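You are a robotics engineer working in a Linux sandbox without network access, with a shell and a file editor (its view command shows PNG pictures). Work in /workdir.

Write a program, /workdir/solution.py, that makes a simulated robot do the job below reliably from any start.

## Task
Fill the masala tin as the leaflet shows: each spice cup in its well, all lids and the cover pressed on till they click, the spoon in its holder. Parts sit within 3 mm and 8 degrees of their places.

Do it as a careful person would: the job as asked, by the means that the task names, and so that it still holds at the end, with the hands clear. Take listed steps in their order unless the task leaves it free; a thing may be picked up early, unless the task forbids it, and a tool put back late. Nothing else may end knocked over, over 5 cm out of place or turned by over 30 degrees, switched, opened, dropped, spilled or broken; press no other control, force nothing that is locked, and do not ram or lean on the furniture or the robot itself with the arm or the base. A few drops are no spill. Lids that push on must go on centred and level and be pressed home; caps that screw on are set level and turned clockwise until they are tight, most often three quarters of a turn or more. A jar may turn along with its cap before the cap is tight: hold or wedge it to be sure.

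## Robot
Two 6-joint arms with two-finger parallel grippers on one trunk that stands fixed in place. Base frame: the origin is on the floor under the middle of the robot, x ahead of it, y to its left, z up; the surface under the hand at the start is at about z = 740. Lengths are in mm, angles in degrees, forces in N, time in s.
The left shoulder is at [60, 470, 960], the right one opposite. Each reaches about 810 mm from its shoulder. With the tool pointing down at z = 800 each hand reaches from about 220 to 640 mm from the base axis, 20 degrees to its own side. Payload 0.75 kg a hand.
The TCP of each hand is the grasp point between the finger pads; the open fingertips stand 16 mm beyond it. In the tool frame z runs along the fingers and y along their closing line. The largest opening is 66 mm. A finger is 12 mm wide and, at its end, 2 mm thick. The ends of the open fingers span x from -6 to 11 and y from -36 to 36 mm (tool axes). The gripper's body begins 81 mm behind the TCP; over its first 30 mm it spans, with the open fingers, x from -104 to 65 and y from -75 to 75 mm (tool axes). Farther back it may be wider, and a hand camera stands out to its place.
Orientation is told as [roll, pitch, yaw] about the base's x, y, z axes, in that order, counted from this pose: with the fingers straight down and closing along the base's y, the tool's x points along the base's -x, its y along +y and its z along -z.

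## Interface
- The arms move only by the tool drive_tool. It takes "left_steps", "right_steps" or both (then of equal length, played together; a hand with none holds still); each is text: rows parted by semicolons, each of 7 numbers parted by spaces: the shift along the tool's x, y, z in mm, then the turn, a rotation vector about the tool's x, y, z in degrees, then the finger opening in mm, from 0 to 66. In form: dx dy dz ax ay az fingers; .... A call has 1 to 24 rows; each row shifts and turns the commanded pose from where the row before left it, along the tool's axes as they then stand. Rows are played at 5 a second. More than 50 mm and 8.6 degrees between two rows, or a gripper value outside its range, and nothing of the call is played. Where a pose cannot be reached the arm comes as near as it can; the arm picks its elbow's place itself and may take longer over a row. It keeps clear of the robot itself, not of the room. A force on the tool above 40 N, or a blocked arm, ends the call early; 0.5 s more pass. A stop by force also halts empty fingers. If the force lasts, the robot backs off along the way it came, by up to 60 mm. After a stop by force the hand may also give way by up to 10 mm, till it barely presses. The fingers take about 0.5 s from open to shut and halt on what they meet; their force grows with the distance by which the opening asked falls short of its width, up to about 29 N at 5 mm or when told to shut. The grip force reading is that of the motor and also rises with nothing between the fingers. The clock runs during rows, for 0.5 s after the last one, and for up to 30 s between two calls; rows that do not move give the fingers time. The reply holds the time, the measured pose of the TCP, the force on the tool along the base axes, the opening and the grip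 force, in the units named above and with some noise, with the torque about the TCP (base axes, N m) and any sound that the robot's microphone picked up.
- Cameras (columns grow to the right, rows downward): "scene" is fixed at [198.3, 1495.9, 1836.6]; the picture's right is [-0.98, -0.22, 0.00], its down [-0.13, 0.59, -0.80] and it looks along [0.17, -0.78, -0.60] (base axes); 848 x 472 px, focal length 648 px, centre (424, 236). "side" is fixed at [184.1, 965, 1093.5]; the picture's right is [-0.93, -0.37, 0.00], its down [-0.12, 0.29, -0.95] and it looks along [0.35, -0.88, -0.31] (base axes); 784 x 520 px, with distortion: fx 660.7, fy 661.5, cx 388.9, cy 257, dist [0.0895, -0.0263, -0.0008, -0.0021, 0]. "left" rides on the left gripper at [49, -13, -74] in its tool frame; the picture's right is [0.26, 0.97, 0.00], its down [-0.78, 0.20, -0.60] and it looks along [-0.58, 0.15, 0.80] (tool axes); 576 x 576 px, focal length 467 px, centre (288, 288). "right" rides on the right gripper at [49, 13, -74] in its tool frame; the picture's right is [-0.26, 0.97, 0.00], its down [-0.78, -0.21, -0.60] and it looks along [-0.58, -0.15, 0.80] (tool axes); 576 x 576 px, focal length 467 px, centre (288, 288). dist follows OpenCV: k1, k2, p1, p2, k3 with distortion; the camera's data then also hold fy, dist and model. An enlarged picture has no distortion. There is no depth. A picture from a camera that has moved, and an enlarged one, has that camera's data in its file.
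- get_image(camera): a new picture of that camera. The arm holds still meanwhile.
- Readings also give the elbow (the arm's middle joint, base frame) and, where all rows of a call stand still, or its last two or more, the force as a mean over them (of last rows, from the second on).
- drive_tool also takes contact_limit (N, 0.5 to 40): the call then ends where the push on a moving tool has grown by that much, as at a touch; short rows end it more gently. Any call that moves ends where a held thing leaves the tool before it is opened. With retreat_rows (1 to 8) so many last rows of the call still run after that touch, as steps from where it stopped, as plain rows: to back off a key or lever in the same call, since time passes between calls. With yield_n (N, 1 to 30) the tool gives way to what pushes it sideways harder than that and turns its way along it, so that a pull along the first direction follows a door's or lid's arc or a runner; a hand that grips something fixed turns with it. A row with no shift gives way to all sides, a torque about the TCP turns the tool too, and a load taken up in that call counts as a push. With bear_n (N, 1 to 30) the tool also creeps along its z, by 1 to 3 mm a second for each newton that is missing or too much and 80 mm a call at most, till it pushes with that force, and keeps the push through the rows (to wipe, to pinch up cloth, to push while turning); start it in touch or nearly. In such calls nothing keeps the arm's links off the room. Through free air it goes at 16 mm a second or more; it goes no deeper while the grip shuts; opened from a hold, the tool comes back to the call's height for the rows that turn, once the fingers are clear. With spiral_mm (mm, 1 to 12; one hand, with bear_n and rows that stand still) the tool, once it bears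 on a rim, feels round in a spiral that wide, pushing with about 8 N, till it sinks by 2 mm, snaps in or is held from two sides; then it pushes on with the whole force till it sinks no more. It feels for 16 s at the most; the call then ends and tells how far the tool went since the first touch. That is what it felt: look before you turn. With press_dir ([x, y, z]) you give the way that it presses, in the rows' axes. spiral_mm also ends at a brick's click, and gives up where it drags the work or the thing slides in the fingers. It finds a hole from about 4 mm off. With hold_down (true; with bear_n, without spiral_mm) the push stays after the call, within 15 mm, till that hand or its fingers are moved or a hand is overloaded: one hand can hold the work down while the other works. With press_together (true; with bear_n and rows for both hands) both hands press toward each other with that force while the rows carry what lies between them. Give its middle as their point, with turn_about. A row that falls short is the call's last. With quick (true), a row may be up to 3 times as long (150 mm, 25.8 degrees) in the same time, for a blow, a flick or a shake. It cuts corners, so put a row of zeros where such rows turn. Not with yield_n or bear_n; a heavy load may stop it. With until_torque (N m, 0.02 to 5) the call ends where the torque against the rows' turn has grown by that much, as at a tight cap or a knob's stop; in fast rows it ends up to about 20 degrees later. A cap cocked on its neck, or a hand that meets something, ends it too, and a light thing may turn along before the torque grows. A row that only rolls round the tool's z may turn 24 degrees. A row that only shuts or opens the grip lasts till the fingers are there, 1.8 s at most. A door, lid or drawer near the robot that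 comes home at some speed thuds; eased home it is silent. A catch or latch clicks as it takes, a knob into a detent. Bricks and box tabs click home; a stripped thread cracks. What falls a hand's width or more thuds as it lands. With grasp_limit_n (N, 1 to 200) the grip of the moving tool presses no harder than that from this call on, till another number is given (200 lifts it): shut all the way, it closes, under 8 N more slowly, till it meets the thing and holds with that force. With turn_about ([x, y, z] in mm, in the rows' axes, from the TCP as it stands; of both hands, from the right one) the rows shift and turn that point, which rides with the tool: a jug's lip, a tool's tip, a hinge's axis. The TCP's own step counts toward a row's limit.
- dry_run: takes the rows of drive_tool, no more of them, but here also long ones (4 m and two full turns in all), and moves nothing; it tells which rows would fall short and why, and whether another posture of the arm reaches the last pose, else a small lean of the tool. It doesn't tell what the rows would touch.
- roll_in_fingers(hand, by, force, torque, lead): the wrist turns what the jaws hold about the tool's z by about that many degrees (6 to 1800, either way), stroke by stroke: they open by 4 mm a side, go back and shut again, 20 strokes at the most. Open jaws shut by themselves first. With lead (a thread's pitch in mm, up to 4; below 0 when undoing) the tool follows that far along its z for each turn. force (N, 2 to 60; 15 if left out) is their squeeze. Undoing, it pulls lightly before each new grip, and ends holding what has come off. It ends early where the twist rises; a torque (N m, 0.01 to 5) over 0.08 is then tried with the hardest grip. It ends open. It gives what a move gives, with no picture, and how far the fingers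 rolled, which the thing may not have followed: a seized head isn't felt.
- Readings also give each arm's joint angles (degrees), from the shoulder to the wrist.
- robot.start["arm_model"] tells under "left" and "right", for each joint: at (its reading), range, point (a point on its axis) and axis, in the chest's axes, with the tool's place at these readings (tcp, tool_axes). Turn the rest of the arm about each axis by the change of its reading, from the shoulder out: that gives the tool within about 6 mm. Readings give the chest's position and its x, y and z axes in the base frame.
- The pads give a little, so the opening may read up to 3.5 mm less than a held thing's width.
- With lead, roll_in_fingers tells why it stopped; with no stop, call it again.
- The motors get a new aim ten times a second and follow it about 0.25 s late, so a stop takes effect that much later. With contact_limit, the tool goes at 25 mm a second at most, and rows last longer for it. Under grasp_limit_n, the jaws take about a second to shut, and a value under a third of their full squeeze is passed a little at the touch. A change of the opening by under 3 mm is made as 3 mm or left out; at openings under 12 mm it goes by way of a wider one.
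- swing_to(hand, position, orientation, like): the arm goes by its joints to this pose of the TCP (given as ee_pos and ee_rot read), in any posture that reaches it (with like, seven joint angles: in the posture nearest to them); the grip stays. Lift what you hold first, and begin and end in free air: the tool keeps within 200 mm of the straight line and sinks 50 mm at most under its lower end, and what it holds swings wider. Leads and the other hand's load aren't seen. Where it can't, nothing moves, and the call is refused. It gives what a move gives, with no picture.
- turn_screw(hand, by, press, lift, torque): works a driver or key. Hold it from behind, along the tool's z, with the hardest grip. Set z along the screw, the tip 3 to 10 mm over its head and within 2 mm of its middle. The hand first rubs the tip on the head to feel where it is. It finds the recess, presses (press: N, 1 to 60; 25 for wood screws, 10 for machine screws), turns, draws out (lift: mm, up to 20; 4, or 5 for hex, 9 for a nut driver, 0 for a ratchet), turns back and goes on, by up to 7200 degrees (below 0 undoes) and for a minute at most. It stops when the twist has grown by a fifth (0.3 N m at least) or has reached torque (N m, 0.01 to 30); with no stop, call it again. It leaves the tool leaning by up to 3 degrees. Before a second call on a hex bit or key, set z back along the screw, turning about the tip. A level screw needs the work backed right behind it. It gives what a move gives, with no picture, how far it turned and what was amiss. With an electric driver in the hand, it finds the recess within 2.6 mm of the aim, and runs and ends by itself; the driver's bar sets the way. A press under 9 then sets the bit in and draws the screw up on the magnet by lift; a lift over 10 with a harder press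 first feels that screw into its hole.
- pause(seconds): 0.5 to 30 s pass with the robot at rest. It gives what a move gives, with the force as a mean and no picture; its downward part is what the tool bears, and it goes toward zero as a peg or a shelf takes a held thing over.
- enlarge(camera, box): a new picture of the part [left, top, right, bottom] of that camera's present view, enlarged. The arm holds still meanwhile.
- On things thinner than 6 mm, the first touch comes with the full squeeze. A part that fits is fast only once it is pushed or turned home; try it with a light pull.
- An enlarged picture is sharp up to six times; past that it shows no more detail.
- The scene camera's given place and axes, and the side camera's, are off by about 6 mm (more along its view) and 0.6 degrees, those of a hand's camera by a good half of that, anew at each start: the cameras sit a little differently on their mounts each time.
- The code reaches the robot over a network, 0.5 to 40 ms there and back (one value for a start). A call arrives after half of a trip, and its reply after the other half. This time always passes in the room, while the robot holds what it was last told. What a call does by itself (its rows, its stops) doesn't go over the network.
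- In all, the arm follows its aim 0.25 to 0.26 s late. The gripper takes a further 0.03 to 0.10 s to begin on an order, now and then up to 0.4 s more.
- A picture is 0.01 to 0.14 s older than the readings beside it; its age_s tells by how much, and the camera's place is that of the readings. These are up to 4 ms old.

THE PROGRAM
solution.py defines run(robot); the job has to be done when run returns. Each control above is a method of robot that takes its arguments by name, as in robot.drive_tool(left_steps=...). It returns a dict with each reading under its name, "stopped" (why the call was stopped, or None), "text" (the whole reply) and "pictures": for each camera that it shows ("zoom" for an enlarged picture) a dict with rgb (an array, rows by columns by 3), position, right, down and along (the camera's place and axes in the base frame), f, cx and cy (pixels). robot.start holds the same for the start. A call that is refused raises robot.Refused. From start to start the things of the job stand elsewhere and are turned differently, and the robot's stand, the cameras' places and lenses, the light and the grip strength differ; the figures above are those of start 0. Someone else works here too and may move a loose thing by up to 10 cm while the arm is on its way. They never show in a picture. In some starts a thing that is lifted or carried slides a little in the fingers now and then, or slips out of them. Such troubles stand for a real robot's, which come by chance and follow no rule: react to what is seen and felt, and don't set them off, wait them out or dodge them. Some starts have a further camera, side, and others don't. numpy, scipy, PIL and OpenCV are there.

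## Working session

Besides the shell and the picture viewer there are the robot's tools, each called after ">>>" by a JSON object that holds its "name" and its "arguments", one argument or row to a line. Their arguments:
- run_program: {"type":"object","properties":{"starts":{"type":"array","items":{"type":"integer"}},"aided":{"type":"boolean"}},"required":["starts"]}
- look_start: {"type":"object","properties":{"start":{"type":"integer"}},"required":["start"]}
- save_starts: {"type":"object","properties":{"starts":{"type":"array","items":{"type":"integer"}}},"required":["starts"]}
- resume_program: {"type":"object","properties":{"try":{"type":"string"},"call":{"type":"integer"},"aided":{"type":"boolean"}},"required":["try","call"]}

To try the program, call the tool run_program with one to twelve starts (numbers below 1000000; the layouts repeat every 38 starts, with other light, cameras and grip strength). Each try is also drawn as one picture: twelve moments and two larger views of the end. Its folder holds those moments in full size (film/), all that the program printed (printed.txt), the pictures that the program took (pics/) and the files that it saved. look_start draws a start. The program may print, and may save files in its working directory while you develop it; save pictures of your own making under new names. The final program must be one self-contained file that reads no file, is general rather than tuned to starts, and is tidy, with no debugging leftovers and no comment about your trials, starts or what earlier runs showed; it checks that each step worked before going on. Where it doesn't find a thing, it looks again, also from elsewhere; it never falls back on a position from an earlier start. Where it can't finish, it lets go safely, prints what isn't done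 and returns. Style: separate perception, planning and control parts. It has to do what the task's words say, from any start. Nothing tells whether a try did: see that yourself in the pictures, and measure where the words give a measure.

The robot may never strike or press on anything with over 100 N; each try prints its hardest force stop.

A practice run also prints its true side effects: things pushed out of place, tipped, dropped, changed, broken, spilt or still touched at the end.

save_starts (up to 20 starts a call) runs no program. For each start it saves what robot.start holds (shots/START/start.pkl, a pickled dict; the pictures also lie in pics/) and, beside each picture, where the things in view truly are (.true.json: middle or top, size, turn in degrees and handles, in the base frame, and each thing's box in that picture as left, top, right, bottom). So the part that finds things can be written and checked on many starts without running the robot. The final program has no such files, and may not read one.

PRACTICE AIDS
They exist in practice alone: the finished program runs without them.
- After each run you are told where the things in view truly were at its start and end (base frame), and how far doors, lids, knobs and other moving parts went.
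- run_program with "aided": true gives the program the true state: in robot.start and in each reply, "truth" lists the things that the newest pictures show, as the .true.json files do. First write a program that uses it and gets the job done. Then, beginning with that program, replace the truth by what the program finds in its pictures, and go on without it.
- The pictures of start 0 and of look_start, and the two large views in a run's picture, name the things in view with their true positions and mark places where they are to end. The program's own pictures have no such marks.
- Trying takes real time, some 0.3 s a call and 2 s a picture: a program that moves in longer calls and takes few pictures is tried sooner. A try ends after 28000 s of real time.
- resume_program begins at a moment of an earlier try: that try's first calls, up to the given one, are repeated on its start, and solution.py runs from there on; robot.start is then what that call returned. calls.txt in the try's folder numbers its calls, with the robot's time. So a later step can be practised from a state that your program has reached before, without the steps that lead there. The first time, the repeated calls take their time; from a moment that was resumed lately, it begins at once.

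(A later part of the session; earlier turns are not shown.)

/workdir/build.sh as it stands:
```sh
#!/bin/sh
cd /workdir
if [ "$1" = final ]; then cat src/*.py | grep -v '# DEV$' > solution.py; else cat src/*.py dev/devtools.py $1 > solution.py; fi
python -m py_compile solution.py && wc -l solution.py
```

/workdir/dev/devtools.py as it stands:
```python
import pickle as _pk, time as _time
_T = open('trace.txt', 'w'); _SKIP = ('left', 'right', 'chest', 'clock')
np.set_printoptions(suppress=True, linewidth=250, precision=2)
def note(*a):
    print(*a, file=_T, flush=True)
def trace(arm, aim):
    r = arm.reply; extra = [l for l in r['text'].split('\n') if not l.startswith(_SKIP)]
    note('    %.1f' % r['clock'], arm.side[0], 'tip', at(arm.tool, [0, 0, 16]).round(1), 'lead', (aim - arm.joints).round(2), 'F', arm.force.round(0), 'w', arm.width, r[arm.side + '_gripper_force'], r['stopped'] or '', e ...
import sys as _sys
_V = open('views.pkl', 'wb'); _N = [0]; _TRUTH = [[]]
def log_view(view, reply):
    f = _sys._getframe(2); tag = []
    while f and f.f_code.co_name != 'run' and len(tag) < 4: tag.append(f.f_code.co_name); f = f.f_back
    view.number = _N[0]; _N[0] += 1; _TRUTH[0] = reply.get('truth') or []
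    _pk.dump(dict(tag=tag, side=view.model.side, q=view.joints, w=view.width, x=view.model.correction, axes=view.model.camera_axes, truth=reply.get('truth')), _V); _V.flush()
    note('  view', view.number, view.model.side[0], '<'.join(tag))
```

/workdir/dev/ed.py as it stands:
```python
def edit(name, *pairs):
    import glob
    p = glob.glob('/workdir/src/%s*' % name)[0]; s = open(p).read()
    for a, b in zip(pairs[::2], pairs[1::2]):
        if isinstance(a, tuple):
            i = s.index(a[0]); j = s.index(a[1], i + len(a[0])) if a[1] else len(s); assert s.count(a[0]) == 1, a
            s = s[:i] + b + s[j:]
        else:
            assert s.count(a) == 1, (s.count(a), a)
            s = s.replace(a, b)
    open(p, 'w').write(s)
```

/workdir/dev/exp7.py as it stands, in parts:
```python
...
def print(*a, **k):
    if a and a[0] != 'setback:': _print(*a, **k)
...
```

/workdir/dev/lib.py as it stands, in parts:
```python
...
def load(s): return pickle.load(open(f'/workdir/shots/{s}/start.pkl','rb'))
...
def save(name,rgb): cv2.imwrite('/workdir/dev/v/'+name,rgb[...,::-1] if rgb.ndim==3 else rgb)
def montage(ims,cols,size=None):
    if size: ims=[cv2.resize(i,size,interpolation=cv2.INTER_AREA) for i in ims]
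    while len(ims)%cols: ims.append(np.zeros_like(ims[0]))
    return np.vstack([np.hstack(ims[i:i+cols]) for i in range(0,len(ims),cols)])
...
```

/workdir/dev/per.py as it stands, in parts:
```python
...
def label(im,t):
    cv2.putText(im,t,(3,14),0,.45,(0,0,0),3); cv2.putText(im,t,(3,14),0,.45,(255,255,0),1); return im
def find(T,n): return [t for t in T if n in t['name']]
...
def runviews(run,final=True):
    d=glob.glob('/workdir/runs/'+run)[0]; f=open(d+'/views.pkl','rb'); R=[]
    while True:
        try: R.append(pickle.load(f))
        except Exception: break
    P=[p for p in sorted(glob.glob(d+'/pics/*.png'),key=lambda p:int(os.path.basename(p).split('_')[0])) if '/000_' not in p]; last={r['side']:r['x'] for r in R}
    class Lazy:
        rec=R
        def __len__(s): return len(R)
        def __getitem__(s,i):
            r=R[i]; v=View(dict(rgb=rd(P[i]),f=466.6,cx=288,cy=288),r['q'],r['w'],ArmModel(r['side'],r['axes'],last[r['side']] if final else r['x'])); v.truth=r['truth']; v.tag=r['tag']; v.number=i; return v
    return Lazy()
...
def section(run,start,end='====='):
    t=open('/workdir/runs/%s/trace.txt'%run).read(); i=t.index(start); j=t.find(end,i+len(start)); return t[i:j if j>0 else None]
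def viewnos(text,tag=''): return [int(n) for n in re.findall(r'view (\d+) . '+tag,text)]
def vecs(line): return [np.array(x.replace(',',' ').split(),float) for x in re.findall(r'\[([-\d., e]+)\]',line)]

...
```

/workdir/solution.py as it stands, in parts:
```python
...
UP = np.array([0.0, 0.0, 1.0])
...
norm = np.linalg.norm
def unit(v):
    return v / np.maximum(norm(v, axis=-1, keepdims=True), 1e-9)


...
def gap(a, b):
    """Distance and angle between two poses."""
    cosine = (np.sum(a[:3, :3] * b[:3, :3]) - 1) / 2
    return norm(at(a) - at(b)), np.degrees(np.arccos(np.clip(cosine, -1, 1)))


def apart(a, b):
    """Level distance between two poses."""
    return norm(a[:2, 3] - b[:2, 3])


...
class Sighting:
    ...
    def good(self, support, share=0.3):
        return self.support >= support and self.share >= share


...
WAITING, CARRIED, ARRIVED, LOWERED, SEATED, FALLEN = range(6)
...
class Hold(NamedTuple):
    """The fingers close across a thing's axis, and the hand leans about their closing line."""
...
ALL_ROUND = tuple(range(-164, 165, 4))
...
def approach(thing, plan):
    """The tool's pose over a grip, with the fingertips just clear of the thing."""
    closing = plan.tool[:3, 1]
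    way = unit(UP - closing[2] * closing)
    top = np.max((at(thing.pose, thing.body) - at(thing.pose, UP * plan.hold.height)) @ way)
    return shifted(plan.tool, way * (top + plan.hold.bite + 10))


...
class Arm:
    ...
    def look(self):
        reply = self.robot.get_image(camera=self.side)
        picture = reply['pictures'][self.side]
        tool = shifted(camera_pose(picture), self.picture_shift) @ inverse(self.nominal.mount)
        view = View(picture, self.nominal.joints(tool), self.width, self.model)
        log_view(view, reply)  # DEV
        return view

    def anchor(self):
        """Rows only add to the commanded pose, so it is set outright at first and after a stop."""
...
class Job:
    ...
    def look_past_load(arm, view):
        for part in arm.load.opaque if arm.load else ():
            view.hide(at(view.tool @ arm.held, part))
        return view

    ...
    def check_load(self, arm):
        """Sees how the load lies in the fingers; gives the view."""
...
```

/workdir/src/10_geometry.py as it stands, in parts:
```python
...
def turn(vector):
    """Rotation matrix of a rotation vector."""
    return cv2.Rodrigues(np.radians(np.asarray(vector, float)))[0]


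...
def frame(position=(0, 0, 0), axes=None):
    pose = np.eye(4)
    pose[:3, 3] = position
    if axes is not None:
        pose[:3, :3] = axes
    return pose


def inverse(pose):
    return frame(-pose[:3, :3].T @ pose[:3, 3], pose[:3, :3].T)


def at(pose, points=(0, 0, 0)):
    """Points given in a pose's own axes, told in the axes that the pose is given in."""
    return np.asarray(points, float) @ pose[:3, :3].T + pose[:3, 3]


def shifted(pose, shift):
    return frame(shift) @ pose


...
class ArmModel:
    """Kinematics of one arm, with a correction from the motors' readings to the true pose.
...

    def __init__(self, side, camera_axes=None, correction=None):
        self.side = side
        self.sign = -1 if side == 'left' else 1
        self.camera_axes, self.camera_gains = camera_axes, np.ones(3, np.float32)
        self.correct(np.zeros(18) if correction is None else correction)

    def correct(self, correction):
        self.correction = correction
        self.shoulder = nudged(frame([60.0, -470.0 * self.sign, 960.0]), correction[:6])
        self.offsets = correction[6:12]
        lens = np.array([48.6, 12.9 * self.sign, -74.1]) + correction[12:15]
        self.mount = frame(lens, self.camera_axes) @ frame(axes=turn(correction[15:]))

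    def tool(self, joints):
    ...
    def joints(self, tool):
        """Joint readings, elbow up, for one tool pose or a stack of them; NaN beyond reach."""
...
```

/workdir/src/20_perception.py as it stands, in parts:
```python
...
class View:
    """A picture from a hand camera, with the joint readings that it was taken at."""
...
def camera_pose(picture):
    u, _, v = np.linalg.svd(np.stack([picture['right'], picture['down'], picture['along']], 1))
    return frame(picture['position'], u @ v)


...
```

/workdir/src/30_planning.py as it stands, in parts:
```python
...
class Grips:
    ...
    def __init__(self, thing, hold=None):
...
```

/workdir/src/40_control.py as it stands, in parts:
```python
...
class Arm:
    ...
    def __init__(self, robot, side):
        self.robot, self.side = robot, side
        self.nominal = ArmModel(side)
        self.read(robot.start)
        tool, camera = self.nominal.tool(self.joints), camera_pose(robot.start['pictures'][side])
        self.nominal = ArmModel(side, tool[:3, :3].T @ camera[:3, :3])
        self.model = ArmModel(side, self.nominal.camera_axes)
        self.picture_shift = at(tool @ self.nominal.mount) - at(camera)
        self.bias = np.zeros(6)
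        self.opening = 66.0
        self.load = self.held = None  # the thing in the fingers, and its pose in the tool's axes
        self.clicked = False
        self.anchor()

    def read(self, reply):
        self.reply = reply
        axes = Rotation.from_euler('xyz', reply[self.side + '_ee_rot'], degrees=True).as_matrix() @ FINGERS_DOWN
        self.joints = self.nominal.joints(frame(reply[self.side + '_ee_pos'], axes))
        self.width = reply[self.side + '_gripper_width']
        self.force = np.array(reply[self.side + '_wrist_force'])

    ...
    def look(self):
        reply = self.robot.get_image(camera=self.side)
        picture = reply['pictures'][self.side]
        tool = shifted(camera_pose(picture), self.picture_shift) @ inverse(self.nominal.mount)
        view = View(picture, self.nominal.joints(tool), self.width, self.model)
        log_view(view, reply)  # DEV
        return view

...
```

```bash
cd /workdir/dev && cat > drift.py <<'E'
from per import *
import sys
for pat in sys.argv[1:]:
  for d in sorted(glob.glob('/workdir/runs/'+pat)):
    t=open(d+'/trace.txt').read(); o=[]
    for s in t.split('=====')[1:]:
        side=max('lr',key=lambda c:s.count(' %s tip '%c))
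        L=np.array([vecs(l)[1] for l in s.split('\n') if ' %s tip '%side in l])
        o.append('%s%+.1f%s'%(side,np.median(L[:,4]),'*' if 'stopped in' in s else ''))
    print(os.path.basename(d)[9:].ljust(4),' '.join(o))
E
python drift.py '025*' '022*' '023*'
```

```text
114  l+0.0 l+0.1 l-0.0 l-0.1 l+0.0 l-0.1 l+0.0 l-0.1 l-0.1 l+0.0 r-0.2 r-0.2 r-0.1 l-0.1 r-0.1 l-0.0
115  l+0.0 l+0.1 l-0.0 l-0.1 l+0.3 l+0.0 l+0.1 l+0.5 l+0.4 r-0.2 r-0.3 r-0.1 l+0.2 l+0.4 r-0.3 l+0.5
116  l+0.2 l+0.1 l+0.0 l+0.1 l+0.3 l+0.1 l-0.1 l+0.0 l+0.1
117  l-0.2 l-0.3 l-0.1 l-0.3 l-0.3 l-0.1 l-0.2 l-0.0 l-0.2 r-0.3 r-0.1 l-0.1 l-0.3 l-0.1 r-0.2 l-0.4
118  l+0.0 l-0.2 l-0.2 l-0.2 l-0.1 l-0.0 l-0.2 l-0.1 l-0.2 l-0.3 r+0.1 r+0.2 r+0.1 l-0.2 r-0.1 l+0.1
119  l+0.1 l-0.1 l+0.0 l+0.2 l+0.2 l-0.0 l+0.2 l+0.0 r-0.0 l+0.2 l+0.2 r-0.2 r+0.0 l+0.5 r-0.2 l+0.3
120  l+0.2 l+0.2 l+0.2 l+0.1 l+0.1 l+0.1 l+0.2 l+0.0 l-0.1 l+0.0 r-0.1 r-0.1 r-0.0 l+0.0 r+0.0 l-0.1
121  l+0.2 l+0.2 l+0.1 l-0.2* l-0.5 l-0.6 l-0.9 l-0.8 l-0.7 r+0.1 r+0.1 r+0.1 l-0.6 l-0.6 r+0.0 l-0.6
122  l-0.1 l-0.3 l-0.4 r-0.2 l-0.4 l-0.2 l-0.5 l-0.5 r-0.1 r-0.3 r-0.1 l-0.4 l-0.2 l-0.5 r-0.5 l-0.5
123  l+0.1 l+0.1 l-0.1 l-0.2 l-0.1 l-0.3 l-0.3 l-0.3 l-0.1 r+0.1 r+0.1 r+0.2 l-0.0 l-0.1 r+0.2 l+0.1
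124  l-0.0 l+0.0 l-0.0 l+0.1 l-0.0 l+0.2 l+0.4 r+0.0 r+0.0 l-0.3 l-0.1 l-0.1 l-0.2 r-0.0 r-0.1 l-0.4
125  l-0.3 l+0.1 l-0.0 r+0.0 l-0.1 l+0.4 l+0.3 l+0.2 l+0.4 l+0.6 l+0.5 r-0.2 r-0.1 r+0.0 r+0.2 l+0.5
26   l+0.3 l+0.3 l+0.2 l+0.2 l+0.3 l+0.3 l+0.1 l+0.1 r+0.1 l+0.3 l+0.0 r+0.1 r-0.1 l+0.2 r+0.3 l+0.3
27   l-0.0 l-0.0 l-0.1 l-0.3 l-0.2 l-0.2 l-0.1 l-0.3 l-0.4 l-0.5 r-0.0 r-0.0 r+0.1 l-0.3 r+0.1 l-0.6
29   l+0.1 l-0.1 l-0.0 l-0.1 l-0.0 l-0.0 l+0.0 l-0.1 r+0.1 l+0.1 l-0.1 l-0.1 r+0.0 r+0.1 r-0.0 l-0.2
30   l+0.2 l+0.1 l+0.1 l+0.1 l-0.0 l-0.1 l-0.2 l+0.1 l-0.1 l-0.1 r-0.2 r-0.1 r-0.0 l-0.0 r+0.2 l-0.2
31   l-0.2 l-0.0* l+0.0 l-0.3 l-0.2 l-0.2 l-0.2 l-0.4 l-0.4 l-0.5 r+0.1 r-0.1 r+0.1 l-0.5 r+0.2 l-0.7
39   l-0.2 l-0.1 l-0.1 l+0.3 l+0.4 l+0.2 l-0.0 l+0.1 l-0.1 r-0.1 r-0.2 r-0.2 l-0.0 l-0.1 r-0.2 l-0.2
50   l+0.0 l-0.2 l-0.6 l-0.1 l-0.0 l+0.1 l+0.1 l+0.5 l+0.2 l+0.0 r-0.1 r+0.0 r-0.1 l+0.4 r-0.3 l+0.5
52   l-0.1 l+0.2 l+0.1 l+0.1 l+0.0 l+0.2 l+0.1 l+0.0 l+0.0 r+0.2 r+0.1 r-0.0 l-0.0 l+0.1 r+0.1 l+0.1
54   l-0.2 l+0.1 l-0.0 l+0.1 l-0.1 l-0.1 l-0.1 r-0.1 l+0.1 l-0.0
55   l-0.1 l-0.1 l+0.1 l-0.2 l-0.1 l-0.3 l-0.3 l-0.2 l-0.5 r-0.3 r-0.3 r-0.4 l-0.4 l-0.5 r-0.4 l-0.7
26   l-0.0 l+0.0 l-0.0 l+0.0 l+0.1 l-0.1 l-0.0 l-0.0 r+0.1 l-0.1 l-0.0 r+0.2 r+0.2 l+0.2 r+0.0 l+0.3
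32   r+0.1 l+0.0 l+0.1 r+0.3 r+0.6 l+0.1 l+0.1 l+0.2 l+0.3 r+0.6 r+0.6 r+0.6 l+0.1 l+0.1 r+0.6 r+0.1*
33   l+0.2 l+0.3 l+0.4 r-0.2 l+0.5 l+0.0* l-0.2 l-0.2 l-0.2 l-0.1 r+0.1 r-0.0 r+0.1 l-0.2 r+0.0 l-0.1
35   l-0.0
37   l+0.0 l+0.2 l+0.2 l+0.3 l+0.1 l+0.2 l+0.2 l+0.2 r+0.1 r+0.1 r+0.1* l+0.2 l+0.1 l+0.2 r+0.3 l+0.2
55   l+0.0 l+0.0 l+0.2 l+0.4 l+0.3 l+0.2 l+0.6 l+0.3 l+0.3 r+0.1 r+0.2 r+0.3 l+0.6 l+0.2 r+0.2 r+0.4
```

```bash
cd /workdir/dev && python - <<'E'
from ed import edit
edit('10', """    def __init__(self, side, camera_axes=None, correction=None):""", """    def __init__(self, side, camera=np.eye(4), correction=np.zeros(18)):""",
"""        self.camera_axes, self.camera_gains = camera_axes, np.ones(3, np.float32)
        self.correct(np.zeros(18) if correction is None else correction)
""", """        self.camera, self.camera_gains = camera, np.ones(3, np.float32)
        self.correct(correction)
""",
"""        lens = np.array([48.6, 12.9 * self.sign, -74.1]) + correction[12:15]
        self.mount = frame(lens, self.camera_axes) @ frame(axes=turn(correction[15:]))
""", """        self.mount = shifted(self.camera, correction[12:15]) @ frame(axes=turn(correction[15:]))
""")
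edit('24', 'model.camera_axes', 'model.camera')
edit('40', """        tool, camera = self.nominal.tool(self.joints), camera_pose(robot.start['pictures'][side])
        self.nominal = ArmModel(side, tool[:3, :3].T @ camera[:3, :3])
        self.model = ArmModel(side, self.nominal.camera_axes)
        self.picture_shift = at(tool @ self.nominal.mount) - at(camera)
""", """        self.model = ArmModel(side, inverse(self.nominal.tool(self.joints)) @ camera_pose(robot.start['pictures'][side]))
""",
"""        picture = reply['pictures'][self.side]
        tool = shifted(camera_pose(picture), self.picture_shift) @ inverse(self.nominal.mount)
        view = View(picture, self.nominal.joints(tool), self.width, self.model)
""", """        view = View(reply['pictures'][self.side], self.joints, self.width, self.model)
""")
s=open('per.py').read()
s=s.replace("        except Exception: break\n","        except Exception: break\n    for r in R:\n        if r['axes'].shape==(3,3): r['axes']=frame([48.6,12.9*(1 if r['side']=='right' else -1),-74.1],r['axes'])\n")
open('per.py','w').write(s)
s=open('devtools.py').read(); open('devtools.py','w').write(s.replace('camera_axes','camera'))
E
python - <<'E'
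from per import *
V=runviews('025_start124'); s=section('025_start124','===== spoon'); n=viewnos(s)
ims=[]
for i in n[:12]:
    v=V[i]; T=v.truth; sp=find(T,'spoon'); print(i,v.tag[:2],sp and (sp[0]['centre'],sp[0]['yaw'],sp[0]['tilt']))
    ims.append(label(v.rgb.copy(),str(i)))
save('z.png',montage([ims[k] for k in (0,2,3,4,7,11)],3))
E
```

```text
132 ['look_at', 'inspect'] ([581.0, 230.0, 787.0], -90.0, 0)
133 ['grip', 'fetch'] ([581.0, 230.0, 787.0], -90.0, 0)
134 ['check_load', 'lift'] ([583.0, 228.0, 839.0], -92.0, 1)
135 ['check_load', 'hover'] ([319.0, 145.0, 884.0], 104.0, 0)
136 ['check_load', 'hover'] ([319.0, 143.0, 826.0], 104.0, 1)
137 ['check_load', 'hover'] ([317.0, 146.0, 824.0], 104.0, 5)
138 ['check_load', 'hover'] ([318.0, 145.0, 823.0], 103.0, 5)
139 ['check_load', 'set_down'] ([320.0, 138.0, 813.0], 103.0, 14)
140 ['check_load', 'hover'] ([316.0, 147.0, 884.0], 104.0, 13)
141 ['check_load', 'hover'] ([318.0, 146.0, 820.0], 103.0, 3)
142 ['check_load', 'set_down'] ([319.0, 142.0, 792.0], 104.0, 2)
143 ['look_at', 'inspect'] ([319.0, 143.0, 787.0], 104.0, 0)
```

View /workdir/dev/v/z.png

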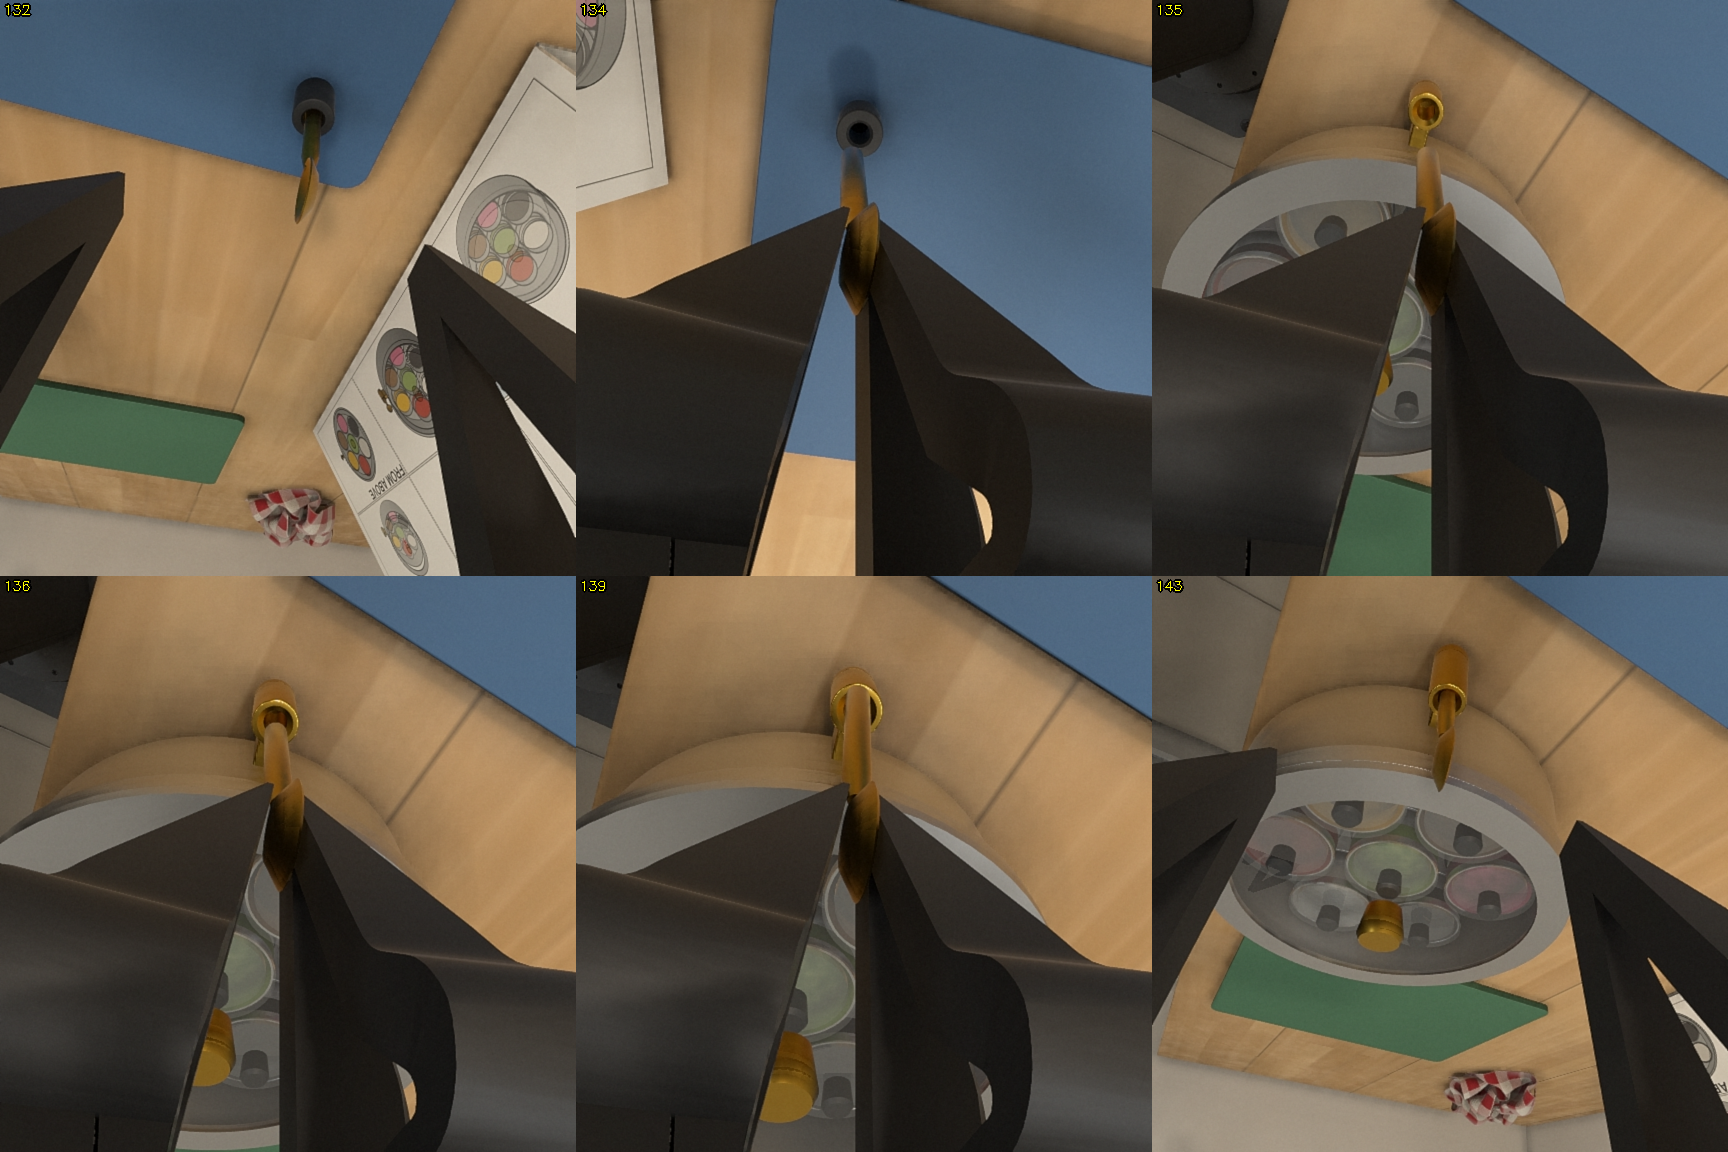

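```bash
cd /workdir/dev && python - <<'E'
from ed import edit
edit('50', """        for _ in range(6):
            before, view = self.tin.pose, self.check_load(arm)
            arm.load.state = LOWERED
""", """        for _ in range(6):
            hidden = arm.load.state == LOWERED and isinstance(arm.load, Spoon)  # its end merges with the holder
            before, view = self.tin.pose, self.look_past_load(arm, arm.look()) if hidden else self.check_load(arm)
            arm.load.state = LOWERED
""",
"""        foot = frame(-UP * thing.below)
        distance, angle = gap(inside @ foot, seat @ foot)
""", """        off, sight = at(pose - self.tin.pose @ seat, -UP * thing.below), unit(at(pose - view.pose))
        distance, angle = norm(off - 0.6 * (off @ sight) * sight), gap(inside, seat)[1]  # depth is judged less well
""",
"""        ahead, tool = inverse(thing.pose) @ [approach(thing, plan), plan.tool]
""", """        ahead, tool = inverse(thing.pose) @ [approach(thing, plan), plan.tool]
        arm.anchor()
""")
edit('40', "so it is set outright at first and after a stop.", "which drifts; this sets it outright.")
edit('26', "        if not seen.good(0.45, 0.05):\n", "        if not seen.good(0.36 if apart(seen.pose, tin.pose) < 2.5 else 0.45, 0.05):\n")
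edit('30', "Lid: [Hold(10.8, 8, 13.5, 40, 26, 200), Hold(-1, 4, 55, 66, 66, 14, ALL_ROUND)],",
 """Lid: [Hold(10.8, 8, 13.5, 40, 26, 200), Hold(-1, 4, 55, 66, 66, 14, ALL_ROUND),
               Hold(-18.5, -24, 47, 66, 66, 14, (-52, -48, 48, 52))],""")
E
cd ..; ./build.sh; grep -n "Rows only" solution.py
```

```text
1882 solution.py
1307:        """Rows only add to the commanded pose, which drifts; this sets it outright."""
```

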